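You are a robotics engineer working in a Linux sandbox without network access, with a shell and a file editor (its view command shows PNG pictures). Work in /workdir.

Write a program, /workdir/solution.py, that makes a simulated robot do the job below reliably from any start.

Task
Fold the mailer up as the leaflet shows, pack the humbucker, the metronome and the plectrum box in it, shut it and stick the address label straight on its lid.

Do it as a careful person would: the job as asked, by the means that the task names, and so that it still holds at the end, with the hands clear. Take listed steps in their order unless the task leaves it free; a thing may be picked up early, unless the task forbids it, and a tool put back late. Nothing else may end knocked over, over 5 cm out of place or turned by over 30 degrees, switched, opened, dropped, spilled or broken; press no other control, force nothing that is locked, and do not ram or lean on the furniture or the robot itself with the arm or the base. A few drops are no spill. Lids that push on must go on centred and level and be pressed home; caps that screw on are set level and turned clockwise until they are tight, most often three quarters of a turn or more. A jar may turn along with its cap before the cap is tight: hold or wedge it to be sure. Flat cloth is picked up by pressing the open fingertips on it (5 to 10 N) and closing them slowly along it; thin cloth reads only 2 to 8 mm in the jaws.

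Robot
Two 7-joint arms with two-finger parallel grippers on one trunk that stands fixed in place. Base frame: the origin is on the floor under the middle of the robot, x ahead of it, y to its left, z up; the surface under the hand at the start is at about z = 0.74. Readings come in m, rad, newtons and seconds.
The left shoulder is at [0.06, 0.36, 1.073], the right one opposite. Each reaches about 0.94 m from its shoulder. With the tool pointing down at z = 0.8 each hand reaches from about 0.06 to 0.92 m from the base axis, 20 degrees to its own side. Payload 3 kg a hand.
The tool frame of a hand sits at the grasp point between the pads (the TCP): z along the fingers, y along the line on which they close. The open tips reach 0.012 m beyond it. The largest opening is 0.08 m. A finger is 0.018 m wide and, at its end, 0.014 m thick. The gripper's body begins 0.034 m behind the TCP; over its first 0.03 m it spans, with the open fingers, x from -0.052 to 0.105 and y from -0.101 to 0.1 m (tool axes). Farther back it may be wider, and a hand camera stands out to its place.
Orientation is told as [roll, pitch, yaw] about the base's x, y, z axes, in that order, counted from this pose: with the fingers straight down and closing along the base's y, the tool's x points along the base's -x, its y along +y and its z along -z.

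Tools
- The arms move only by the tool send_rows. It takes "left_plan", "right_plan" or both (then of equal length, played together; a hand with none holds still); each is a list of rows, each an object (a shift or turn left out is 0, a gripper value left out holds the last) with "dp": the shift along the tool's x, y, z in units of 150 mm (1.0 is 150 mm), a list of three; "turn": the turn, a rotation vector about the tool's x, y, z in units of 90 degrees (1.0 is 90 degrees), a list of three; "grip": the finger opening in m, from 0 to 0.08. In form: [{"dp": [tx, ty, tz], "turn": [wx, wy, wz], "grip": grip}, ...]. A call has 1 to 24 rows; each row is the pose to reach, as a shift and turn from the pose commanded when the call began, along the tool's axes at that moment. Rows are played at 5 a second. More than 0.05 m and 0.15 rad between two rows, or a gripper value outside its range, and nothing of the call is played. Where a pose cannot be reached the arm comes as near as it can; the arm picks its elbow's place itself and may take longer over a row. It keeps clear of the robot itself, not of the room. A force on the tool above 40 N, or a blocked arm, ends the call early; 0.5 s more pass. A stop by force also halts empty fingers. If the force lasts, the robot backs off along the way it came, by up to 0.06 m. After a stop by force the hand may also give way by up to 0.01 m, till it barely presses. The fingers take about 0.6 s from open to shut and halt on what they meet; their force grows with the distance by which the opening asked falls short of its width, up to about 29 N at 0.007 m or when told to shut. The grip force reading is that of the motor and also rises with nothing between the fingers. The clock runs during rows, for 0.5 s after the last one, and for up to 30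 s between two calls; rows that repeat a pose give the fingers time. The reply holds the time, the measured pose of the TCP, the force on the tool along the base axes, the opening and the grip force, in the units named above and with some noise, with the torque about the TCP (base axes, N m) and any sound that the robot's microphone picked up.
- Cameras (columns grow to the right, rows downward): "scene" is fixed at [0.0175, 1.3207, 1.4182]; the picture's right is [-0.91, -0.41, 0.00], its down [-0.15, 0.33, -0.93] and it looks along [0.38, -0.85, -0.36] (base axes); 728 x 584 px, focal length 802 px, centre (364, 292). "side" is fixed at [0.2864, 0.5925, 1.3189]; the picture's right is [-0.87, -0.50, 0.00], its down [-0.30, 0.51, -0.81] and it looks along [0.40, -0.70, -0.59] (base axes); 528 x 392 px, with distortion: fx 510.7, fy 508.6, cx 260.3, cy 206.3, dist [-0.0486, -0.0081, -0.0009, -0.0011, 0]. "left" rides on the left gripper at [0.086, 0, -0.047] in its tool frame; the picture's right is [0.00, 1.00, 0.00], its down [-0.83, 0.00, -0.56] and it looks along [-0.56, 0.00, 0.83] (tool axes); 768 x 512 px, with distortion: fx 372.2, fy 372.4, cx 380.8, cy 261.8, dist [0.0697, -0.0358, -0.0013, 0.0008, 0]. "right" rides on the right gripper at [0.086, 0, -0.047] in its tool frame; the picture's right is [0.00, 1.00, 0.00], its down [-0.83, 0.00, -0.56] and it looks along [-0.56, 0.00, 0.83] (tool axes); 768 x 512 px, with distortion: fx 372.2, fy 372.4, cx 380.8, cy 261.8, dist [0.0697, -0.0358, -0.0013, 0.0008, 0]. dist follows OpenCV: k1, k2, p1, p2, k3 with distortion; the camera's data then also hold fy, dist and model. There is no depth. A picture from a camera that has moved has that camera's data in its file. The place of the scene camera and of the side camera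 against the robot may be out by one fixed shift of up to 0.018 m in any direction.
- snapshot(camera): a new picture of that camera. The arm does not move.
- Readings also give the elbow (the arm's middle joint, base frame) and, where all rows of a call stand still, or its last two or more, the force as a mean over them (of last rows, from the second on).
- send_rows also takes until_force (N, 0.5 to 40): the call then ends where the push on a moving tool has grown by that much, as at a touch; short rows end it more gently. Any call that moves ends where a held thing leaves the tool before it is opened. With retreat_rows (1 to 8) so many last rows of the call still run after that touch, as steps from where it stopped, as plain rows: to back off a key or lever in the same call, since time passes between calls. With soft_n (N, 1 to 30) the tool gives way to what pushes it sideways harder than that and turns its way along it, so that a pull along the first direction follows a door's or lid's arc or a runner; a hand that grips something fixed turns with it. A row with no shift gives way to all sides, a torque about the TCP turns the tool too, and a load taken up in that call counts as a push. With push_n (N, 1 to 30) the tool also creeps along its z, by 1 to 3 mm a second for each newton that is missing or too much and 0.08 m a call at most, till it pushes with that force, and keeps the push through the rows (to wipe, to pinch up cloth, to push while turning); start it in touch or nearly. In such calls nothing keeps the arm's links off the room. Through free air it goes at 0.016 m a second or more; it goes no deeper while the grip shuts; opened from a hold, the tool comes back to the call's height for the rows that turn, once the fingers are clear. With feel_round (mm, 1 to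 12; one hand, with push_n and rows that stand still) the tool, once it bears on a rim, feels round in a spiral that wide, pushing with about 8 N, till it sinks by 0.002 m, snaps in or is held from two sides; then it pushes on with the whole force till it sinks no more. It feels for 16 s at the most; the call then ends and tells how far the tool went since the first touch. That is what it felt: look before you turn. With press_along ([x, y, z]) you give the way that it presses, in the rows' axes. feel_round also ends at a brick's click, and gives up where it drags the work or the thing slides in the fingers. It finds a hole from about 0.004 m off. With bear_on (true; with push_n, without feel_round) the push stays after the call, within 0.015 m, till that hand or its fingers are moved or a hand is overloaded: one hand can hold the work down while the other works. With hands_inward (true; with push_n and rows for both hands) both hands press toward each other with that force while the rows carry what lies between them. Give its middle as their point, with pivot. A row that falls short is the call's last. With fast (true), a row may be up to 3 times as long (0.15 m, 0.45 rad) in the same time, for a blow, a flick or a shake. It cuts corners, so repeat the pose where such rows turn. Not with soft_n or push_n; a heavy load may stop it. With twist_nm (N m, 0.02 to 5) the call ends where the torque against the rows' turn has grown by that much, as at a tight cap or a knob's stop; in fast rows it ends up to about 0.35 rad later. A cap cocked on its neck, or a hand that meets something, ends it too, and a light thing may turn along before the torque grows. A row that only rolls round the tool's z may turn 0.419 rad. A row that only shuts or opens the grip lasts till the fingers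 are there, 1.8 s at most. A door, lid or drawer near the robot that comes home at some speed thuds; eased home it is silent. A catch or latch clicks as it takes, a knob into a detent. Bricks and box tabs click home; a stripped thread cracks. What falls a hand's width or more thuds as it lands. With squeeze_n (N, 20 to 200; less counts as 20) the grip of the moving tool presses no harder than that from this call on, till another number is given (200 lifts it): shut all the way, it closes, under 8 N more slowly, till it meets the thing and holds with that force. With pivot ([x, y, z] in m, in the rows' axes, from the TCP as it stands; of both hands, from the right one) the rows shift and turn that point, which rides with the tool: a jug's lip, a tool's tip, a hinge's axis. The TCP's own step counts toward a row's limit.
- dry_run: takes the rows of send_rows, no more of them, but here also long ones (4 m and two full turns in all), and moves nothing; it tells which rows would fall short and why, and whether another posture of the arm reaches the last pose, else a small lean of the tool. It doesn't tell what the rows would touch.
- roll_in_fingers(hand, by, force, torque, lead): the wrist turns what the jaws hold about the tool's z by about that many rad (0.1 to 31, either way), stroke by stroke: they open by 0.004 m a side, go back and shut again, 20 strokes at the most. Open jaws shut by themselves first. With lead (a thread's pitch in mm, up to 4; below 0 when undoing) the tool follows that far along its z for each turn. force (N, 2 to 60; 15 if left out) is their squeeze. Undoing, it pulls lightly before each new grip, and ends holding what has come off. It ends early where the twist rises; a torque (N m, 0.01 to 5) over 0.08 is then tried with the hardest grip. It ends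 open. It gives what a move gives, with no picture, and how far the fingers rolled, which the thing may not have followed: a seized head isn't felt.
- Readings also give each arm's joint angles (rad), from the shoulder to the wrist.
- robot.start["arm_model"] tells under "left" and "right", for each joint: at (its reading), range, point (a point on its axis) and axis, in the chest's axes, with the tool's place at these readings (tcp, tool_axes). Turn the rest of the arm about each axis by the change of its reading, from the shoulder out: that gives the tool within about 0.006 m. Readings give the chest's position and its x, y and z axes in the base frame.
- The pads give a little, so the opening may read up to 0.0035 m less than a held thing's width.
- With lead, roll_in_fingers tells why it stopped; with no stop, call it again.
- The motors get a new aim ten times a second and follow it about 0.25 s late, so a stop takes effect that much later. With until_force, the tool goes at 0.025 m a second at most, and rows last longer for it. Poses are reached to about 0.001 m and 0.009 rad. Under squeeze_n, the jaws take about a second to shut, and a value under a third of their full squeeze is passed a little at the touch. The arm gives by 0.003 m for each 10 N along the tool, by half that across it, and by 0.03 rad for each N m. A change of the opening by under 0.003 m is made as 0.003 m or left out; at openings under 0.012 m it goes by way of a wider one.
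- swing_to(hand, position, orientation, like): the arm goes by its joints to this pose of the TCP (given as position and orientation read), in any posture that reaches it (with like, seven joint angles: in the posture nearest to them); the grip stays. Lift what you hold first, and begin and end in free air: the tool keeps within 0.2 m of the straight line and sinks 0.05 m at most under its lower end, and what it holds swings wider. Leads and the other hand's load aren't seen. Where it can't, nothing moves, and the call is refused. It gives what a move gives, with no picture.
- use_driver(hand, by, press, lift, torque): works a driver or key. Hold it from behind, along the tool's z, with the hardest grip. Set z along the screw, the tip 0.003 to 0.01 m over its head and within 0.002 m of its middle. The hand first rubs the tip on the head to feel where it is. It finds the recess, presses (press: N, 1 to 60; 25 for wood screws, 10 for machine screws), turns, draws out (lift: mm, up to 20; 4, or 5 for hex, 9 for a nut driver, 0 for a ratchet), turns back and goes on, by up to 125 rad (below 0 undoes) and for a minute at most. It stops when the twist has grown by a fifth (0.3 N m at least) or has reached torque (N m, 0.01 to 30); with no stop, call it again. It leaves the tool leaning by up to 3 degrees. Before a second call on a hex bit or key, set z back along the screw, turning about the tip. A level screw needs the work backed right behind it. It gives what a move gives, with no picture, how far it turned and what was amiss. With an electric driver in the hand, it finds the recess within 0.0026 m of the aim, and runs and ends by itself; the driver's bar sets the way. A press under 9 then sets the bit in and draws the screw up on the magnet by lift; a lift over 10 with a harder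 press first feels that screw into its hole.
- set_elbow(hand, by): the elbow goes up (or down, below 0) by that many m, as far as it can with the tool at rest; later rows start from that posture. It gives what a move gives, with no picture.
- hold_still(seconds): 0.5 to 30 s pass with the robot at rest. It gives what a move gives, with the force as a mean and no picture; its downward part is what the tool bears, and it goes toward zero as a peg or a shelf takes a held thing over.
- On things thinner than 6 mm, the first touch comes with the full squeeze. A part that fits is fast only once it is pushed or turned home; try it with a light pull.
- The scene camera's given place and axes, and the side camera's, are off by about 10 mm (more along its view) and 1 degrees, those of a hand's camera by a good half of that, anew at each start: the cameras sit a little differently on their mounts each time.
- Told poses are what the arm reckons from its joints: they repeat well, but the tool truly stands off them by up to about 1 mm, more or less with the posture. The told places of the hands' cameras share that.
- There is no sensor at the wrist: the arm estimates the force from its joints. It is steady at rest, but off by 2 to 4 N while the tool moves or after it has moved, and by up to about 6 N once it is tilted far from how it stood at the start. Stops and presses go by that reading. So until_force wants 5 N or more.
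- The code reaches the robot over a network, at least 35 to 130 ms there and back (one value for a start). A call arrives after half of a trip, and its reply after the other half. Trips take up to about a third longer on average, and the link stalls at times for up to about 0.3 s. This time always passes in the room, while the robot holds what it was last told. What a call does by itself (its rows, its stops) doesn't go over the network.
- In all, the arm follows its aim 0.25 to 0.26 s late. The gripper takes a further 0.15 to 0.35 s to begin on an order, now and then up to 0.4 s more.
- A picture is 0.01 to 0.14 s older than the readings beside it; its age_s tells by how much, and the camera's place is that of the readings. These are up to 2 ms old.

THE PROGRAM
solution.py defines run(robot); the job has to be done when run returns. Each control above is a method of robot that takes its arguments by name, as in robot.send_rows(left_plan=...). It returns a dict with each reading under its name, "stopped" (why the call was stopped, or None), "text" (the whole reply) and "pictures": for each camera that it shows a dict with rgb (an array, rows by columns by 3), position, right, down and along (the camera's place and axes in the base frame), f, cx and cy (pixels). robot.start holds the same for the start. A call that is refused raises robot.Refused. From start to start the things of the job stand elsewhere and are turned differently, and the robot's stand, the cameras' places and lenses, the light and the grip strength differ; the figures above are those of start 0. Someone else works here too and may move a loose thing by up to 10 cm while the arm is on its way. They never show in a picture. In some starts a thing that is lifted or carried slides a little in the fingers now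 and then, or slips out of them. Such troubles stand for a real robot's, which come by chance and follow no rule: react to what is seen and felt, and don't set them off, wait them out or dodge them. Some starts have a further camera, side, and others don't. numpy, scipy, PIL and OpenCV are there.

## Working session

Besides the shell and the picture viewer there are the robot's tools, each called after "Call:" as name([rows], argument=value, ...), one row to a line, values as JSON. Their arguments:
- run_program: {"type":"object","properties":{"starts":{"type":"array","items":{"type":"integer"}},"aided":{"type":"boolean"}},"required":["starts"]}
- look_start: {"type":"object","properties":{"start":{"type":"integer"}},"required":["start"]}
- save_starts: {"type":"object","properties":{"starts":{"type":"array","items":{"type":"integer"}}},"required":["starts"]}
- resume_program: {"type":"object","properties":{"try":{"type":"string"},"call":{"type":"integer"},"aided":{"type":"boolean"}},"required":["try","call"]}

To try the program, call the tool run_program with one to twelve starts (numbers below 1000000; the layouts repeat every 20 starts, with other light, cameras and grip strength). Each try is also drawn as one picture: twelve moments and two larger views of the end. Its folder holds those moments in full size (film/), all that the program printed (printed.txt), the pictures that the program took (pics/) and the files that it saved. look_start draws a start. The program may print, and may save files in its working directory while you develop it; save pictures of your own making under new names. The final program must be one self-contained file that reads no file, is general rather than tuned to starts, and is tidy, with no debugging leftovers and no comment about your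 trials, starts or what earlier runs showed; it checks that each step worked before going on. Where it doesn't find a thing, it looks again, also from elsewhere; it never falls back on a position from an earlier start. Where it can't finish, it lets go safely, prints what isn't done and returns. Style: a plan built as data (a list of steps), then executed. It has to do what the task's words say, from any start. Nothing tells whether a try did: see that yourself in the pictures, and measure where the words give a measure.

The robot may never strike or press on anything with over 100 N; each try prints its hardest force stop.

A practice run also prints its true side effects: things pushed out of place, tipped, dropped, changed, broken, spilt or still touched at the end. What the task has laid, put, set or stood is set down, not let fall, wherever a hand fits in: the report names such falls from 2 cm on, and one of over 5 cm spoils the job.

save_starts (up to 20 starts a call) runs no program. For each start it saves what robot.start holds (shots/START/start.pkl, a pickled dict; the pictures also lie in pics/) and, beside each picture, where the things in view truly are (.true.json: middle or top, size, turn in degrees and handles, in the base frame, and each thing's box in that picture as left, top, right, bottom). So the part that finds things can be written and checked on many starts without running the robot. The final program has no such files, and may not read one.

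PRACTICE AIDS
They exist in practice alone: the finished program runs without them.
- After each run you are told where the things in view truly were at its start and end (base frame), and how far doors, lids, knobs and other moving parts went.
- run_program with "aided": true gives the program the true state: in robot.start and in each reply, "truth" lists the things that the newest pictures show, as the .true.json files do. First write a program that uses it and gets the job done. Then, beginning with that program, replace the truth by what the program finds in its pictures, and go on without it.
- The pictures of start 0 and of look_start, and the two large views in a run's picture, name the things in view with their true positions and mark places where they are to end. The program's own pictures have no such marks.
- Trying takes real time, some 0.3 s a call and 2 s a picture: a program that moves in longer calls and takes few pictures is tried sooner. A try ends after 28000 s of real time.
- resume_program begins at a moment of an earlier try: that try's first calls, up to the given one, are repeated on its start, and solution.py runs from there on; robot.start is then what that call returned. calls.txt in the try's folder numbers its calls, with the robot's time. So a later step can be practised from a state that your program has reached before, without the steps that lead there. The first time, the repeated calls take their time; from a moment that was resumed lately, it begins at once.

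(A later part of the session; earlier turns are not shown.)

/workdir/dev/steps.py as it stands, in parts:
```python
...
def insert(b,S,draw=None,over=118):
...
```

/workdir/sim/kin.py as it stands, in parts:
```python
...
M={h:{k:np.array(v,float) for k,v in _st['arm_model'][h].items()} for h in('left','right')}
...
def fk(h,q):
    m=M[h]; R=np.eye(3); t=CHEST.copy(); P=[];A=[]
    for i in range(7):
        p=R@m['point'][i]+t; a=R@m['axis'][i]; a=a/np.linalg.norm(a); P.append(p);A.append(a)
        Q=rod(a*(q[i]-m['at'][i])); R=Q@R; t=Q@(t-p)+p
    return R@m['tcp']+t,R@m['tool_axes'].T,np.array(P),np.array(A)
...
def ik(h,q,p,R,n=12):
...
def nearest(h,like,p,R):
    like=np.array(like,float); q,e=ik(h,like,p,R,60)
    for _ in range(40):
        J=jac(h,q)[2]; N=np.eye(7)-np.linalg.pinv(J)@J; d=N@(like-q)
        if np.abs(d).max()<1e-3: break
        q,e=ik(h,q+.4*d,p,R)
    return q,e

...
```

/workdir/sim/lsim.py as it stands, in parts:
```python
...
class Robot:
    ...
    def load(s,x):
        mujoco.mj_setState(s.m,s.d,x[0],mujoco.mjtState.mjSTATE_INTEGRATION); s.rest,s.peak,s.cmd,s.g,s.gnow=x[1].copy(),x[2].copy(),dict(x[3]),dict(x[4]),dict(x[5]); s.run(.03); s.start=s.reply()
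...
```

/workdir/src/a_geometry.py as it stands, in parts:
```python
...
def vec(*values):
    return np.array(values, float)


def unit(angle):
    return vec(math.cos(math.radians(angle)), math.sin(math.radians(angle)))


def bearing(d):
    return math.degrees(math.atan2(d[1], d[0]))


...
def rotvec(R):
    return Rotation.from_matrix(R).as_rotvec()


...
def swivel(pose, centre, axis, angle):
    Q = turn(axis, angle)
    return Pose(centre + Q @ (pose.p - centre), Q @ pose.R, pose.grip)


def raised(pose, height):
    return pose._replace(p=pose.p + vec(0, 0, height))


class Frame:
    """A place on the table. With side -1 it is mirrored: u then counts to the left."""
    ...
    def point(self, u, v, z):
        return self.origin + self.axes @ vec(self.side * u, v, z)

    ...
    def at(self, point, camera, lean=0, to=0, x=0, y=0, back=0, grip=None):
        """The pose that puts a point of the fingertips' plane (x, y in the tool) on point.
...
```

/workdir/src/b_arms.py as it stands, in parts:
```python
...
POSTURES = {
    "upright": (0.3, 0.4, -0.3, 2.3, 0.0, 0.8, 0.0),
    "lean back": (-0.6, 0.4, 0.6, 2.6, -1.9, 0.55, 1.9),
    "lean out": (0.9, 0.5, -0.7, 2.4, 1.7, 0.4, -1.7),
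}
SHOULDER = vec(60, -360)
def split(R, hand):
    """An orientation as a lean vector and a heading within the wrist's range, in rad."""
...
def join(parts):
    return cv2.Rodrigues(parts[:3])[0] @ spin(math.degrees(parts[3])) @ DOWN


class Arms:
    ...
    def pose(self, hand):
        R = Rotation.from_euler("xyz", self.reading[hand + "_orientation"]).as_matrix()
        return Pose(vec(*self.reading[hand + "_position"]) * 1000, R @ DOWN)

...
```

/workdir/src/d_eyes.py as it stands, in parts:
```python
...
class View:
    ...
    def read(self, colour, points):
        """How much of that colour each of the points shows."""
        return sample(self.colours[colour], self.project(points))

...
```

View /workdir/v/a.png

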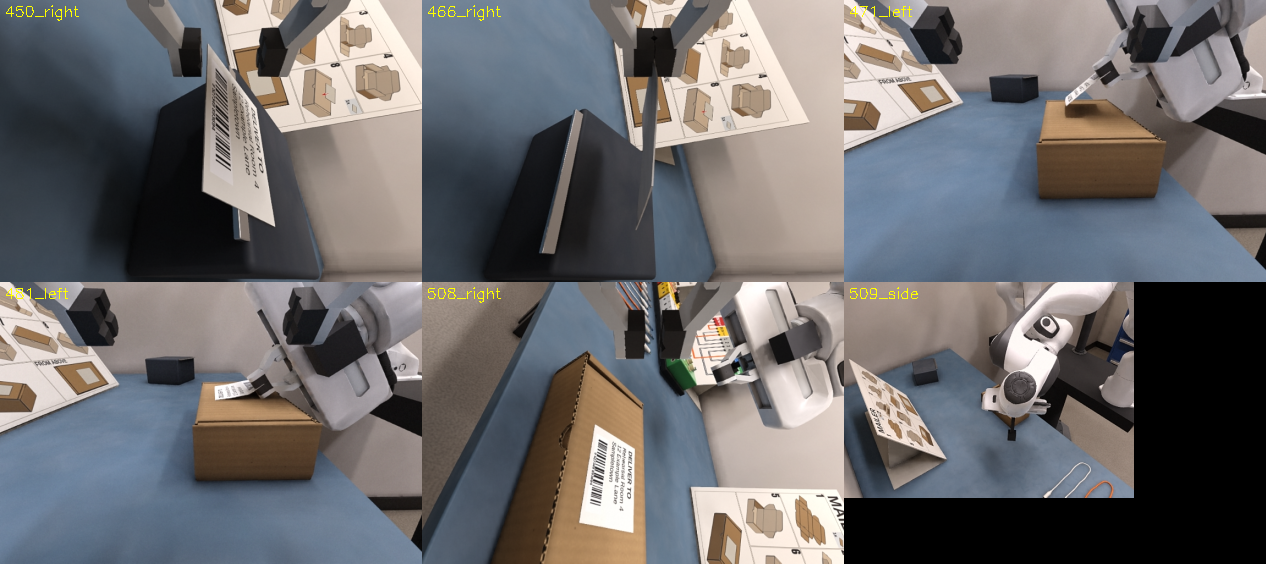

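```bash
cd /workdir; cat sim/kin.py; cat > sim/k4.py <<'EOF'
import sys,pickle; sys.path.insert(0,'/workdir/sim'); import kin
exec(''.join(open(f'/workdir/src/{n}.py').read() for n in('a_geometry','b_arms','c_model')))
L=pickle.load(open('/workdir/sim/layouts.pkl','rb'))
WALL=[.535,.525,.62,.545,.58,.64,.555,.585,.585,.52,.54,.545,.58,.54,.53,.535,.585,.595,.515,.555]
lo,hi=kin.M['right']['range'].T
def under(f,pitch,psi,angle,grip,back=0):
    edge=(-10,75.5)+20*unit(180-angle)
    p=f.at((-31,*edge),0,90-pitch,-90,y=grip/2,back=back-12,grip=grip)
    return swivel(p,f.point(-31,*edge),p.R[:,1],psi*SG)
SG=1
f=Frame(0,0,0); SG=1 if under(f,50,20,0,0).R[0,2]>0 else -1; print(SG)
def like(pose,posture):
    az=math.radians(bearing(pose.p[:2]-SHOULDER)); q=vec(*POSTURES[posture]); q[0]+=az; q[6]+=az-split(pose.R,'right')[3]; return q
for s in range(20):
    f=Frame(*L[s]['address label']); out=[]
    for posture,pitch,psi in eval(sys.argv[1]):
        path=[under(f,pitch,psi,-20,80,70),under(f,pitch,psi,-20,80),under(f,pitch,psi,pitch,80),under(f,pitch,psi,pitch,0)]
        path+=[swivel(path[-1],f.point(-13,0,76),f.axes[:,1],a) for a in(7,14,22)]+[raised(path[-1],70)]
        q,e=kin.nearest('right',like(path[0],posture),path[0].p/1000,path[0].R); m=9; w=9; E=0
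        for a,b in zip(path,path[1:]):
            for t in(.33,.67,1):
                q,e=kin.ik('right',q,(a.p+(b.p-a.p)*t)/1000,a.R@Rotation.from_rotvec(rotvec(a.R.T@b.R)*t).as_matrix()); E=max(E,e)
                m=min(m,np.minimum(q-lo,hi-q).min()); w=min(w,WALL[s]+kin.fk('right',q)[2][3:,1].min())
        out.append(f"m{m:.2f} w{w*1000:4.0f}{'!' if E>2e-3 else ' '}")
    print(f'{s:2}',np.round(L[s]['address label']).astype(int),' | '.join(out))
EOF
python3 sim/k4.py "[(p,f,s) for p in('lean out','upright') for f,s in((52,0),(52,25),(70,0),(70,25),(70,40))]"
```

```text
import pickle, numpy as np
from scipy.spatial.transform import Rotation as Rot
_st=pickle.load(open('/workdir/shots/1/start.pkl','rb')); CHEST=np.array([0,0,1.073])
M={h:{k:np.array(v,float) for k,v in _st['arm_model'][h].items()} for h in('left','right')}
def rod(w):
    a=np.linalg.norm(w)
    if a<1e-12: return np.eye(3)
    k=w/a; K=np.array([[0,-k[2],k[1]],[k[2],0,-k[0]],[-k[1],k[0],0]]); return np.eye(3)+np.sin(a)*K+(1-np.cos(a))*K@K
def fk(h,q):
    m=M[h]; R=np.eye(3); t=CHEST.copy(); P=[];A=[]
    for i in range(7):
        p=R@m['point'][i]+t; a=R@m['axis'][i]; a=a/np.linalg.norm(a); P.append(p);A.append(a)
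        Q=rod(a*(q[i]-m['at'][i])); R=Q@R; t=Q@(t-p)+p
    return R@m['tcp']+t,R@m['tool_axes'].T,np.array(P),np.array(A)
def jac(h,q):
    p,R,P,A=fk(h,q); return p,R,np.vstack([np.cross(A,p-P).T,A.T])
def ik(h,q,p,R,n=12):
    q=np.array(q,float); lo,hi=M[h]['range'].T
    for _ in range(n):
        p0,R0,J=jac(h,q); e=np.r_[p-p0,Rot.from_matrix(R@R0.T).as_rotvec()]
        if np.abs(e).max()<1e-4: break
        dq=J.T@np.linalg.solve(J@J.T+1e-4*np.eye(6),e); s=((q+dq<lo)|(q+dq>hi))
        if s.any(): J[:,s]=0; dq=J.T@np.linalg.solve(J@J.T+1e-4*np.eye(6),e)
        q=np.clip(q+dq*min(1,.3/np.abs(dq).max()),lo,hi)
    return q,np.abs(e).max()
def balls(h,q):
    p,R,P,A=fk(h,q); z=R[:,2]; f=p-.1034*z; u=(P[3]-P[4]); u=A[4]*np.sign(A[4]@u); w=-A[5]; o=P[6]-P[5]; o-=z*(o@z)
    B=[('w',f-z*t,.046) for t in(.02,.06,.1,.145)]+[('l6',P[5]+w*t,.048) for t in(-.01,.0)]+[('l6',P[5]+o*.5,.048)]
    B+=[('bulge',P[5]-w*t,.05) for t in(.05,.08)]+[('bulge',P[5]-w*a+u*t,r) for a,t,r in((.09,.05,.04),(.085,.1,.037),(.06,.15,.04),(.02,.2,.055),(0,.25,.06),(0,.31,.06))]+[('elbow',P[3],.08)]
    B+=[('hand',p+R@np.array([0,y,-.066]),.036) for y in(-.068,-.034,0,.034,.068)]+[('cam',p+R@np.array([.094,0,-.058]),.02)]
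    return [b[0] for b in B],np.array([b[1] for b in B]),np.array([b[2] for b in B])
def apart(ql,qr,names=False):
    n,a,ra=balls('left',ql); _,b,rb=balls('right',qr); D=np.linalg.norm(a[:,None]-b[None],axis=2)-ra[:,None]-rb[None]; D[-6:,-6:]=1
    i,j=np.unravel_index(D.argmin(),D.shape); return (round(float(D.min()),3),n[i],n[j]) if names else D.min()
def nearest(h,like,p,R):
    like=np.array(like,float); q,e=ik(h,like,p,R,60)
    for _ in range(40):
        J=jac(h,q)[2]; N=np.eye(7)-np.linalg.pinv(J)@J; d=N@(like-q)
        if np.abs(d).max()<1e-3: break
        q,e=ik(h,q+.4*d,p,R)
    return q,e

def skel(ql,qr):
    out=[]
    for h,q in(('left',ql),('right',qr)):
        p,R,P,A=fk(h,q); z=R[:,2]; K=[P[3],P[4],p-.2104*z,p-.1034*z]
        out.append(np.vstack([np.linspace(a,b,6) for a,b in zip(K,K[1:])]))
    return np.linalg.norm(out[0][:,None]-out[1][None],axis=2).min()
1
 0 [ 628 -329 -107] m0.42 w 225  | m0.29 w 264  | m0.75 w 209  | m0.40 w 249  | m0.23 w 272  | m0.01 w 171! | m0.61 w 210  | m0.41 w 104  | m0.70 w 225  | m0.82 w 265 
 1 [ 647 -330 -109] m0.44 w 217  | m0.26 w 255  | m0.78 w 200  | m0.39 w 239  | m0.22 w 261  | m0.02 w 186! | m0.52 w 207  | m0.43 w 103  | m0.77 w 220  | m0.90 w 259 
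 2 [ 676 -323  -82] m0.31 w 280  | m0.23 w 322  | m0.85 w 278  | m0.48 w 320  | m0.22 w 346  | m0.12 w 149  | m0.24 w 302  | m0.64 w 189  | m0.70 w 300  | m0.82 w 329 
 3 [ 454 -343  -96] m0.15 w 205  | m0.16 w 246  | m0.20 w 195  | m0.25 w 237  | m0.31 w 262  | m0.09 w-133  | m0.19 w 180  | m0.02 w  38  | m0.24 w 161  | m0.29 w 201 
 4 [ 523 -366 -119] m0.27 w 250  | m0.31 w 284  | m0.43 w 228  | m0.45 w 264  | m0.29 w 283  | m0.02 w 197  | m0.47 w 245  | m0.04 w 148  | m0.44 w 222  | m0.54 w 272 
 5 [ 362 -435 -105] m0.00 w 219! | m0.02 w 260  | m0.00 w  12! | m0.00 w 246! | m0.04 w 270  | m0.00 w  27  | m0.00 w 240! | m0.00 w  12! | m0.00 w  19! | m0.03 w 233 
 6 [ 483 -409  -61] m0.01 w 100  | m0.00 w 140  | m0.12 w 110  | m0.00 w 149  | m0.26 w 174  | m0.03 w -51  | m0.13 w -80  | m0.13 w 110  | m0.01 w  94  | m0.21 w 115 
 7 [ 581 -386  -61] m0.00 w 153  | m0.00 w 193  | m0.37 w 163  | m0.07 w 202  | m0.38 w 227  | m0.00 w  21  | m0.33 w -61  | m0.46 w 163  | m0.24 w 168  | m0.51 w 158 
 8 [ 493 -454  -56] m0.01 w  79  | m0.00 w 117  | m0.06 w  92  | m0.00 w 129  | m0.00 w 153  | m0.14 w -57  | m0.00 w  30! | m0.08 w  92  | m0.00 w  61  | m0.00 w 125 
 9 [ 631 -321  -90] m0.43 w 193  | m0.52 w 235  | m0.72 w 187  | m0.47 w 229  | m0.22 w 254  | m0.00 w  93  | m0.63 w 181  | m0.56 w  60  | m0.66 w 199  | m0.74 w 231 
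10 [ 629 -360  -70] m0.00 w 146  | m0.27 w 187  | m0.67 w 151  | m0.65 w 192  | m0.40 w 217  | m0.04 w -31  | m0.06 w 120  | m0.59 w 140  | m0.46 w 177  | m0.67 w 166 
11 [ 543 -342 -123] m0.32 w 244  | m0.27 w 276  | m0.52 w 220  | m0.44 w 254  | m0.31 w 273  | m0.16 w 204  | m0.55 w 240  | m0.12 w 147  | m0.51 w 220  | m0.64 w 262 
12 [ 587 -417  -60] m0.00 w 116  | m0.00 w 155  | m0.32 w 127  | m0.02 w 165  | m0.19 w 189  | m0.24 w -61  | m0.00 w  81! | m0.49 w 127  | m0.21 w 142  | m0.51 w 121 
13 [ 588 -298 -106] m0.36 w 260  | m0.30 w 299  | m0.63 w 244  | m0.42 w 284  | m0.25 w 307  | m0.03 w 207! | m0.65 w 247  | m0.33 w 131  | m0.60 w 246  | m0.71 w 281 
14 [ 591 -385 -107] m0.41 w 164  | m0.38 w 203  | m0.61 w 148  | m0.45 w 188  | m0.24 w 211  | m0.01 w 107! | m0.62 w 155  | m0.40 w  56  | m0.57 w 160  | m0.67 w 200 
15 [ 421 -349 -103] m0.07 w 199  | m0.07 w 239  | m0.09 w 144  | m0.18 w 226  | m0.24 w 250  | m0.03 w -66  | m0.13 w 167  | m0.12 w-114  | m0.16 w 154  | m0.22 w 182 
16 [ 423 -272  -91] m0.11 w 309  | m0.07 w 351  | m0.15 w 302  | m0.22 w 344  | m0.28 w 369  | m0.00 w  24  | m0.17 w 224  | m0.00 w 183! | m0.20 w 223  | m0.25 w 251 
17 [ 607 -364 -114] m0.37 w 260  | m0.28 w 296  | m0.68 w 240  | m0.41 w 278  | m0.24 w 299  | m0.01 w 243! | m0.69 w 250  | m0.35 w 164  | m0.65 w 257  | m0.77 w 297 
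18 [ 423 -335  -93] m0.05 w 179  | m0.07 w 220  | m0.03 w -26  | m0.16 w 213  | m0.22 w 238  | m0.02 w-108  | m0.10 w 140  | m0.00 w  85! | m0.15 w 135  | m0.21 w 159 
19 [ 371 -398  -79] m0.00 w 133! | m0.00 w 178  | m0.00 w  78! | m0.04 w 177  | m0.00 w 203! | m0.00 w 133! | m0.00 w 193! | m0.00 w  79! | m0.00 w 105! | m0.00 w -18!
```

```bash
cd /workdir; python3 sim/k4.py "[(p,f,s) for p in('lean out','upright') for f,s in((75,25),(80,15),(80,25),(85,15),(85,25))]" | grep -E '^( 1| 3| 5| 6| 7| 8|12|15|16|18|19) '
```

```text
 1 [ 647 -330 -109] m0.41 w 235  | m0.56 w 215  | m0.43 w 231  | m0.57 w 211  | m0.45 w 228  | m0.81 w 225  | m0.81 w 195  | m0.86 w 222  | m0.86 w 196  | m0.91 w 220 
 3 [ 454 -343  -96] m0.29 w 235  | m0.29 w 216  | m0.32 w 233  | m0.33 w 214  | m0.35 w 232  | m0.23 w 173  | m0.17 w 192  | m0.21 w 184  | m0.22 w 187  | m0.23 w 188 
 5 [ 362 -435 -105] m0.02 w 243  | m0.03 w 223  | m0.05 w 240  | m0.07 w 220  | m0.09 w 237  | m0.01 w 172  | m0.04 w  22  | m0.00 w 199  | m0.00 w 178  | m0.00 w 213 
 6 [ 483 -409  -61] m0.03 w 153  | m0.25 w 141  | m0.15 w 157  | m0.29 w 145  | m0.25 w 161  | m0.08 w  59  | m0.14 w 115  | m0.20 w 117  | m0.20 w 138  | m0.23 w 138 
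 7 [ 581 -386  -61] m0.49 w 206  | m0.54 w 194  | m0.52 w 210  | m0.58 w 198  | m0.55 w 214  | m0.47 w 164  | m0.47 w 190  | m0.49 w 193  | m0.51 w 198  | m0.52 w 212 
 8 [ 493 -454  -56] m0.00 w 133  | m0.18 w 123  | m0.04 w 138  | m0.31 w 128  | m0.24 w 143  | m0.04 w  56  | m0.21 w  98  | m0.22 w  97  | m0.21 w 126  | m0.26 w 120 
12 [ 587 -417  -60] m0.32 w 169  | m0.56 w 157  | m0.53 w 173  | m0.60 w 162  | m0.56 w 177  | m0.34 w 167  | m0.48 w 157  | m0.51 w 160  | m0.52 w 162  | m0.53 w 177 
15 [ 421 -349 -103] m0.21 w 223  | m0.21 w 203  | m0.24 w 220  | m0.25 w 201  | m0.27 w 217  | m0.16 w 158  | m0.07 w 173  | m0.14 w 166  | m0.12 w 171  | m0.15 w 169 
16 [ 423 -272  -91] m0.24 w 343  | m0.25 w 324  | m0.27 w 342  | m0.28 w 324  | m0.31 w 341  | m0.19 w 226  | m0.11 w 165  | m0.17 w 228  | m0.16 w 230  | m0.19 w 233 
18 [ 423 -335  -93] m0.19 w 211  | m0.20 w 192  | m0.22 w 210  | m0.24 w 191  | m0.26 w 209  | m0.15 w 139  | m0.08 w 157  | m0.13 w 145  | m0.12 w 153  | m0.14 w 149 
19 [ 371 -398  -79] m0.00 w 139  | m0.00 w   8  | m0.00 w 152  | m0.01 w 163  | m0.00 w  91! | m0.01 w -43! | m0.02 w -98! | m0.01 w -78! | m0.03 w -79  | m0.04 w -75 
```

```bash
cd /workdir; cat > sim/k5.py <<'EOF'
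exec(open('/workdir/sim/k4.py').read().split('for s in range(20)')[0])
np.set_printoptions(precision=2,suppress=True,linewidth=200)
print(lo,hi)
def posture(p,R,seed,wall):
    def res(q):
        P,Q,J,_=kin.fk('right',q)
        return np.r_[(P-p)*300,rotvec(Q@R.T)*100,np.maximum(.35-np.minimum(q-lo,hi-q),0)*2,np.maximum(-wall+.11-J[3:,1],0)*20,(q-seed)*.05]
    q=least_squares(res,np.clip(seed,lo+.01,hi-.01),bounds=(lo,hi),max_nfev=40).x
    return q,np.minimum(q-lo,hi-q).min(),wall+kin.fk('right',q)[2][3:,1].min()
for s in (5,19,8):
    f=Frame(*L[s]['address label'])
    for pitch,psi in((60,25),(60,45),(75,0),(75,25),(75,45),(85,25)):
        for ang,back in((-20,70),(pitch,0)):
            P=under(f,pitch,psi,ang,80 if back else 0,back); q,m,w=posture(P.p/1000,P.R,like(P,'lean out'),WALL[s]); print(s,pitch,psi,back,q,round(m,2),round(w,2),like(P,'lean out')[[0,6]])
EOF
python3 sim/k5.py
```

```text
1
[-2.86 -1.73 -2.86  0.1  -2.86 -0.58 -3.65] [2.86 1.73 2.86 3.04 2.86 3.12 2.08]
5 60 25 70 [ 1.8   0.52 -1.16  2.72  2.53 -0.34 -3.07] 0.23 0.32 [ 0.87 -2.92]
5 60 25 0 [ 1.65  0.73 -0.98  2.74  2.52 -0.12 -2.95] 0.3 0.29 [ 0.76 -3.03]
5 60 45 70 [ 1.56  0.84 -0.94  2.44  2.86 -0.58 -3.32] 0.0 0.35 [ 0.93 -2.76]
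5 60 45 0 [ 1.35  0.83 -0.71  2.51  2.57 -0.51 -2.95] 0.06 0.32 [ 0.76 -2.92]
5 75 0 70 [ 1.29 -0.26 -1.13  2.78  2.14 -0.4  -3.38] 0.18 0.22 [ 0.76 -3.15]
5 75 0 0 [ 0.93  0.07 -0.74  2.81  2.2  -0.08 -3.32] 0.23 0.25 [ 0.76 -3.15]
5 75 25 70 [ 1.06  0.29 -0.65  2.54  2.5  -0.56 -3.38] 0.02 0.31 [ 0.85 -3.  ]
5 75 25 0 [ 1.1   0.44 -0.69  2.61  2.48 -0.36 -3.32] 0.21 0.29 [ 0.76 -3.09]
5 75 45 70 [ 2.18  1.39 -1.31  2.77  0.91  0.97 -1.41] 0.27 0.36 [ 0.91 -2.89]
5 75 45 0 [ 1.24  0.81 -0.8   2.4   2.86 -0.58 -3.58] 0.0 0.31 [ 0.76 -3.04]
5 85 25 70 [ 2.05  1.39 -1.48  2.81  1.22  1.11 -1.91] 0.22 0.3 [ 0.84 -3.05]
5 85 25 0 [ 0.39  0.37 -0.08  2.51  2.39 -0.57 -3.41] 0.0 0.28 [ 0.76 -3.13]
19 60 25 70 [ 2.31  0.64 -1.43  2.92  2.56 -0.07 -3.27] 0.12 0.24 [ 0.96 -3.28]
19 60 25 0 [ 2.07  0.91 -1.11  2.92  2.57  0.23 -3.09] 0.11 0.22 [ 0.86 -3.38]
19 60 45 70 [ 1.94  0.77 -0.91  2.68  2.54 -0.42 -3.01] 0.16 0.3 [ 1.03 -3.11]
19 60 45 0 [ 1.88  0.99 -0.83  2.73  2.52 -0.18 -2.89] 0.31 0.25 [ 0.86 -3.28]
19 75 0 70 [ 1.41 -0.45 -1.17  2.83  2.   -0.46 -3.65] 0.0 0.08 [ 0.87 -3.49]
19 75 0 0 [-0.8  -0.06  1.08  2.92  1.89  0.03 -3.36] 0.12 0.18 [ 0.86 -3.5 ]
19 75 25 70 [ 1.76  0.24 -1.1   2.76  2.28 -0.38 -3.35] 0.19 0.25 [ 0.97 -3.34]
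19 75 25 0 [ 1.67  0.51 -1.02  2.79  2.32 -0.1  -3.32] 0.24 0.22 [ 0.86 -3.44]
19 75 45 70 [ 1.6   0.63 -0.78  2.55  2.53 -0.56 -3.36] 0.02 0.3 [ 1.04 -3.22]
19 75 45 0 [ 1.6   0.78 -0.8   2.62  2.52 -0.35 -3.31] 0.22 0.25 [ 0.86 -3.39]
19 85 25 70 [ 0.73  0.2  -0.18  2.6   2.34 -0.58 -3.61] 0.0 0.26 [ 0.97 -3.37]
19 85 25 0 [ 0.84  0.29 -0.31  2.7   2.14 -0.42 -3.37] 0.16 0.23 [ 0.87 -3.48]
8 60 25 70 [ 1.9   1.36 -1.4   2.94  2.32  0.96 -3.35] 0.1 0.18 [ 0.75 -3.9 ]
8 60 25 0 [ 1.72  1.45 -1.22  2.83  2.5   1.03 -3.41] 0.21 0.16 [ 0.7  -3.94]
8 60 45 70 [ 2.02  1.36 -1.12  2.82  2.56  0.41 -3.23] 0.22 0.23 [ 0.8  -3.74]
8 60 45 0 [ 1.83  1.51 -1.04  2.73  2.72  0.55 -3.33] 0.14 0.18 [ 0.7  -3.84]
8 75 0 70 [-0.05 -0.06 -0.1   2.76  0.62  0.3  -2.89] 0.28 0.14 [ 0.72 -4.04]
8 75 0 0 [ 0.39  0.14 -0.47  2.69  1.1   0.25 -3.3 ] 0.35 0.13 [ 0.71 -4.05]
8 75 25 70 [ 1.8   0.97 -1.43  2.78  1.87  0.54 -3.32] 0.25 0.2 [ 0.78 -3.93]
8 75 25 0 [ 1.7   1.38 -1.28  2.74  2.12  0.88 -3.32] 0.29 0.17 [ 0.71 -3.99]
8 75 45 70 [ 1.83  1.1  -1.13  2.7   2.22  0.16 -3.3 ] 0.33 0.24 [ 0.83 -3.83]
8 75 45 0 [ 1.75  1.39 -1.08  2.67  2.35  0.41 -3.31] 0.34 0.2 [ 0.71 -3.94]
8 85 25 70 [ 1.72  0.8  -1.37  2.74  1.45  0.36 -3.06] 0.3 0.21 [ 0.8  -3.95]
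8 85 25 0 [ 1.56  1.01 -1.24  2.67  1.77  0.5  -3.31] 0.34 0.18 [ 0.72 -4.03]
```

```bash
cd /workdir; python3 - <<'EOF'
s=open('/workdir/sim/k4.py').read()
s=s.replace("f=Frame(*L[s]['address label']); out=[]","f=Frame(*L[s]['address label'],-1); out=[]")
s=s.replace("f.axes[:,1],a)","f.axes[:,1],-a)").replace("psi*SG)","-psi*SG)").replace("[3]; return q","[3]; q[6]=(q[6]+3.9)%(2*math.pi)-3.9; return q")
s=s.replace("m=min(m,np.minimum(q-lo,hi-q).min());","k=np.minimum(q-lo,hi-q); m,J=(k.min(),k.argmin()+1) if k.min()<m else (m,J);").replace('f"m{m:.2f} w','f"m{m:.2f}/{J} w')
open('/workdir/sim/k6.py','w').write(s)
EOF
python3 sim/k6.py "[(p,f,s) for p in('lean out',) for f,s in((35,0),(45,0),(52,0),(60,0),(70,0),(80,0),(60,15),(70,15))]"
```

```text
-1
 0 [ 628 -329 -107] m0.04/5 w 201  | m0.33/5 w 196  | m0.26/6 w 192  | m0.59/6 w 187  | m0.65/2 w 180  | m0.63/7 w 174  | m0.53/6 w 159  | m0.66/4 w 152 
 1 [ 647 -330 -109] m0.00/6 w 215! | m0.38/5 w 187  | m0.12/6 w 183  | m0.65/2 w 177  | m0.61/2 w 170  | m0.58/7 w 163  | m0.59/6 w 151  | m0.72/4 w 143 
 2 [ 676 -323  -82] m0.00/5 w 249  | m0.17/5 w 252  | m0.46/5 w 254  | m0.57/6 w 257  | m0.76/2 w 259  | m0.66/2 w 262  | m0.83/6 w 220  | m0.90/4 w 223 
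 3 [ 454 -343  -96] m0.00/4 w 171! | m0.00/5 w 178  | m0.16/4 w 177  | m0.21/4 w 175  | m0.00/6 w 121  | m0.24/4 w 170  | m0.02/5 w  85  | m0.12/4 w 138 
 4 [ 523 -366 -119] m0.02/5 w 228  | m0.29/5 w 219  | m0.26/6 w 212  | m0.04/6 w 204  | m0.35/4 w 193  | m0.43/4 w 183  | m0.44/4 w 181  | m0.25/4 w 170 
 5 [ 362 -435 -105] m0.00/4 w  42! | m0.00/5 w 174! | m0.00/5 w 189  | m0.00/5 w 184  | m0.00/5 w 179! | m0.01/4 w 173  | m0.01/5 w 155  | m0.06/5 w 104 
 6 [ 483 -409  -61] m0.27/4 w  58  | m0.32/5 w  68  | m0.26/5 w  76  | m0.25/5 w  85  | m0.30/4 w  94  | m0.39/4 w 104  | m0.37/4 w  54  | m0.37/4 w  66 
 7 [ 581 -386  -61] m0.31/5 w 111  | m0.32/5 w 121  | m0.37/5 w 129  | m0.52/5 w 138  | m0.62/4 w 147  | m0.66/4 w 157  | m0.65/4 w 107  | m0.67/4 w 119 
 8 [ 493 -454  -56] m0.36/4 w  35  | m0.39/4 w  47  | m0.41/4 w  56  | m0.41/4 w  66  | m0.39/4 w  77  | m0.45/4 w  88  | m0.46/4 w  37  | m0.47/4 w  52 
 9 [ 631 -321  -90] m0.00/5 w 168  | m0.18/5 w 168  | m0.43/5 w 168  | m0.36/6 w 168  | m0.71/4 w 168  | m0.68/2 w 168  | m0.69/4 w 130  | m0.72/4 w 130 
10 [ 629 -360  -70] m0.06/5 w 108  | m0.16/5 w 115  | m0.31/5 w 121  | m0.61/5 w 127  | m0.73/6 w 133  | m0.80/4 w 140  | m0.75/4 w  93  | m0.79/4 w 102 
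11 [ 543 -342 -123] m0.28/5 w 223  | m0.17/6 w 213  | m0.02/6 w 206  | m0.03/6 w 196  | m0.39/7 w 184  | m0.40/7 w 172  | m0.17/4 w 174  | m0.33/4 w 162 
12 [ 587 -417  -60] m0.41/5 w  73  | m0.42/5 w  84  | m0.46/5 w  92  | m0.59/5 w 101  | m0.66/4 w 111  | m0.69/4 w 121  | m0.68/4 w  71  | m0.70/4 w  83 
13 [ 588 -298 -106] m0.02/5 w 236  | m0.30/5 w 231  | m0.28/6 w 227  | m0.03/6 w 222  | m0.56/4 w 216  | m0.60/7 w 210  | m0.36/6 w 194  | m0.53/4 w 187 
14 [ 591 -385 -107] m0.00/7 w 181! | m0.23/5 w 135  | m0.45/5 w 131  | m0.18/6 w 126  | m0.56/4 w 119  | m0.65/4 w 113  | m0.55/6 w  98  | m0.55/4 w  91 
15 [ 421 -349 -103] m0.00/2 w 175! | m0.00/5 w 171  | m0.08/4 w 168  | m0.11/4 w 164  | m0.17/6 w 127  | m0.14/4 w 154  | m0.00/5 w 133  | m0.02/4 w 128 
16 [ 423 -272  -91] m0.00/2 w 284! | m0.00/5 w 283  | m0.12/4 w 283  | m0.16/4 w 283  | m0.00/1 w 181! | m0.17/4 w 282  | m0.01/5 w 222  | m0.09/4 w 226 
17 [ 607 -364 -114] m0.08/5 w 237  | m0.33/5 w 230  | m0.20/6 w 224  | m0.55/6 w 217  | m0.61/4 w 208  | m0.58/7 w 199  | m0.44/6 w 193  | m0.58/4 w 184 
18 [ 423 -335  -93] m0.00/2 w 116! | m0.00/5 w 153  | m0.06/4 w 152  | m0.10/4 w 151  | m0.23/4 w 127  | m0.16/4 w 149  | m0.01/5 w 115  | m0.04/4 w 113 
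19 [ 371 -398  -79] m0.00/4 w -47  | m0.00/5 w 101! | m0.00/4 w 110  | m0.00/4 w 113  | m0.02/4 w 111! | m0.04/4 w 121  | m0.03/4 w  77! | m0.01/4 w  82 /workdir/sim/kin.py:24: RuntimeWarning: divide by zero encountered in scalar divide
  q=np.clip(q+dq*min(1,.3/np.abs(dq).max()),lo,hi)
```

```bash
cd /workdir; python3 - <<'EOF'
s=open('/workdir/sim/k4.py').read()
s=s.replace("p=f.at((-31,*edge),0,90-pitch,-90,y=grip/2,","p=f.at((-31,*edge),180,90-pitch,-90,y=-grip/2,")
s=s.replace("[3]; return q","[3]; q[6]=(q[6]+3.9)%(2*math.pi)-3.9; return q")
s=s.replace("m=min(m,np.minimum(q-lo,hi-q).min());","k=np.minimum(q-lo,hi-q); m,J=(k.min(),k.argmin()+1) if k.min()<m else (m,J);").replace('f"m{m:.2f} w','f"m{m:.2f}/{J} w')
s=s.replace("for s in range(20):","POSTURES['x']=(1.4,.9,-1.,2.6,2.2,.3,-1.7); POSTURES['y']=(1.6,1.2,-1.2,2.6,2.0,.6,-1.7)\nfor s in range(20):")
open('/workdir/sim/k7.py','w').write(s)
EOF
python3 sim/k7.py "[(p,f,s) for p in('lean out','y') for f,s in((55,25),(60,30),(65,30),(70,25),(75,25))]"
```

```text
-1
 0 [ 628 -329 -107] m0.00/5 w 261! | m0.00/5 w 170! | m0.00/5 w 148! | m0.38/7 w 249  | m0.40/7 w 245  | m0.01/2 w 261  | m0.00/5 w 225! | m0.00/5 w 140! | m0.09/2 w 249  | m0.11/2 w 245 
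 1 [ 647 -330 -109] m0.23/7 w 252  | m0.00/5 w 217! | m0.29/6 w 126! | m0.33/7 w 239  | m0.29/7 w 164! | m0.01/2 w 252  | m0.00/5 w 146! | m0.00/5 w 129! | m0.08/2 w 239  | m0.00/5 w 120!
 2 [ 676 -323  -82] m0.60/2 w 322  | m0.42/2 w 329  | m0.40/2 w 329  | m0.48/2 w 320  | m0.47/2 w 320  | m0.24/2 w 322  | m0.11/2 w 329  | m0.10/2 w 329  | m0.17/2 w 320  | m0.16/2 w 320 
 3 [ 454 -343  -96] m0.10/6 w 245  | m0.02/6 w 250  | m0.02/6 w 248  | m0.25/4 w 237  | m0.29/4 w 235  | m0.20/4 w 245  | m0.16/2 w 250  | m0.16/2 w 248  | m0.25/2 w 237  | m0.25/2 w 235 
 4 [ 523 -366 -119] m0.00/5 w 280! | m0.00/5 w 255! | m0.00/6 w 225! | m0.00/5 w 188! | m0.15/7 w 179! | m0.00/5 w 280! | m0.00/5 w 255! | m0.21/7 w 276! | m0.00/5 w 188! | m0.16/2 w 258 
 5 [ 362 -435 -105] m0.00/4 w 276! | m0.06/4 w 262  | m0.07/6 w 258  | m0.06/6 w 246  | m0.02/6 w 243  | m0.08/4 w 258  | m0.00/2 w 262! | m0.07/6 w 258  | m0.00/4 w 246! | m0.02/4 w 243 
 6 [ 483 -409  -61] m0.20/4 w 141  | m0.25/4 w 152  | m0.29/4 w 154  | m0.32/4 w 149  | m0.18/4 w 153  | m0.16/4 w 141  | m0.20/4 w 152  | m0.23/4 w 154  | m0.22/4 w 149  | m0.23/4 w 153 
 7 [ 581 -386  -61] m0.31/5 w 194  | m0.40/5 w 205  | m0.55/5 w 207  | m0.47/4 w 202  | m0.49/4 w 206  | m0.39/5 w 194  | m0.50/4 w 205  | m0.51/4 w 207  | m0.50/4 w 202  | m0.46/2 w 206 
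 8 [ 493 -454  -56] m0.20/4 w 119  | m0.25/5 w 130  | m0.30/4 w 133  | m0.35/4 w 129  | m0.24/4 w 133  | m0.17/4 w 119  | m0.21/4 w 130  | m0.23/4 w 133  | m0.25/4 w 129  | m0.26/4 w 133 
 9 [ 631 -321  -90] m0.06/6 w 234  | m0.37/2 w 241  | m0.38/2 w 239  | m0.47/2 w 229  | m0.47/2 w 228  | m0.17/2 w 234  | m0.07/2 w 241  | m0.07/2 w 239  | m0.15/2 w 229  | m0.15/2 w 228 
10 [ 629 -360  -70] m0.48/5 w 188  | m0.48/6 w 198  | m0.64/6 w 199  | m0.65/4 w 192  | m0.65/2 w 194  | m0.48/2 w 188  | m0.40/2 w 198  | m0.33/2 w 199  | m0.35/2 w 192  | m0.30/2 w 194 
11 [ 543 -342 -123] m0.00/5 w 238! | m0.00/5 w 126! | m0.47/4 w 108! | m0.17/7 w 168! | m0.14/7 w 121! | m0.00/6 w 180! | m0.06/7 w 153! | m0.03/2 w 267  | m0.00/5 w 132! | m0.14/2 w 248 
12 [ 587 -417  -60] m0.32/5 w 157  | m0.37/5 w 167  | m0.51/5 w 170  | m0.46/6 w 165  | m0.51/4 w 169  | m0.39/5 w 157  | m0.47/5 w 167  | m0.52/4 w 170  | m0.52/4 w 165  | m0.49/2 w 169 
13 [ 588 -298 -106] m0.00/5 w 296! | m0.00/5 w 248! | m0.23/7 w 182! | m0.18/7 w 202! | m0.28/7 w 193! | m0.00/5 w 296! | m0.00/5 w 248! | m0.21/7 w 185! | m0.11/2 w 284  | m0.13/2 w 281 
14 [ 591 -385 -107] m0.03/6 w 200  | m0.00/5 w 195! | m0.00/5 w 197! | m0.45/2 w 188  | m0.47/2 w 184  | m0.09/2 w 200  | m0.02/2 w 203  | m0.04/2 w 199  | m0.13/2 w 188  | m0.14/2 w 184 
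15 [ 421 -349 -103] m0.08/6 w 237  | m0.00/5 w 241  | m0.00/5 w 200! | m0.00/5 w 226! | m0.21/4 w 223  | m0.14/4 w 237  | m0.13/2 w 241  | m0.00/5 w 237! | m0.18/4 w 226  | m0.21/4 w 223 
16 [ 423 -272  -91] m0.07/6 w 349  | m0.00/5 w 356  | m0.22/4 w 354  | m0.00/5 w 343! | m0.24/4 w 343  | m0.17/4 w 349  | m0.00/5 w 356  | m0.00/5 w 354! | m0.22/4 w 344  | m0.24/2 w 343 
17 [ 607 -364 -114] m0.00/5 w 274! | m0.00/5 w 252! | m0.00/5 w 242! | m0.00/5 w 201! | m0.35/7 w 273  | m0.23/7 w 293  | m0.00/5 w 252! | m0.21/2 w 290! | m0.28/7 w 187! | m0.34/7 w 174!
18 [ 423 -335  -93] m0.07/4 w 219  | m0.12/4 w 225  | m0.01/6 w 223  | m0.16/4 w 213  | m0.00/5 w 211! | m0.10/4 w 219  | m0.14/4 w 225  | m0.16/4 w 223  | m0.17/4 w 213  | m0.20/4 w 211 
19 [ 371 -398  -79] m0.01/4 w 177  | m0.01/4 w 186  | m0.02/4 w 186  | m0.04/4 w 177  | m0.00/4 w 139  | m0.00/4 w 177  | m0.02/4 w 186  | m0.07/4 w 186  | m0.12/4 w 177  | m0.00/4 w 178!/workdir/sim/kin.py:24: RuntimeWarning: divide by zero encountered in scalar divide
  q=np.clip(q+dq*min(1,.3/np.abs(dq).max()),lo,hi)
```

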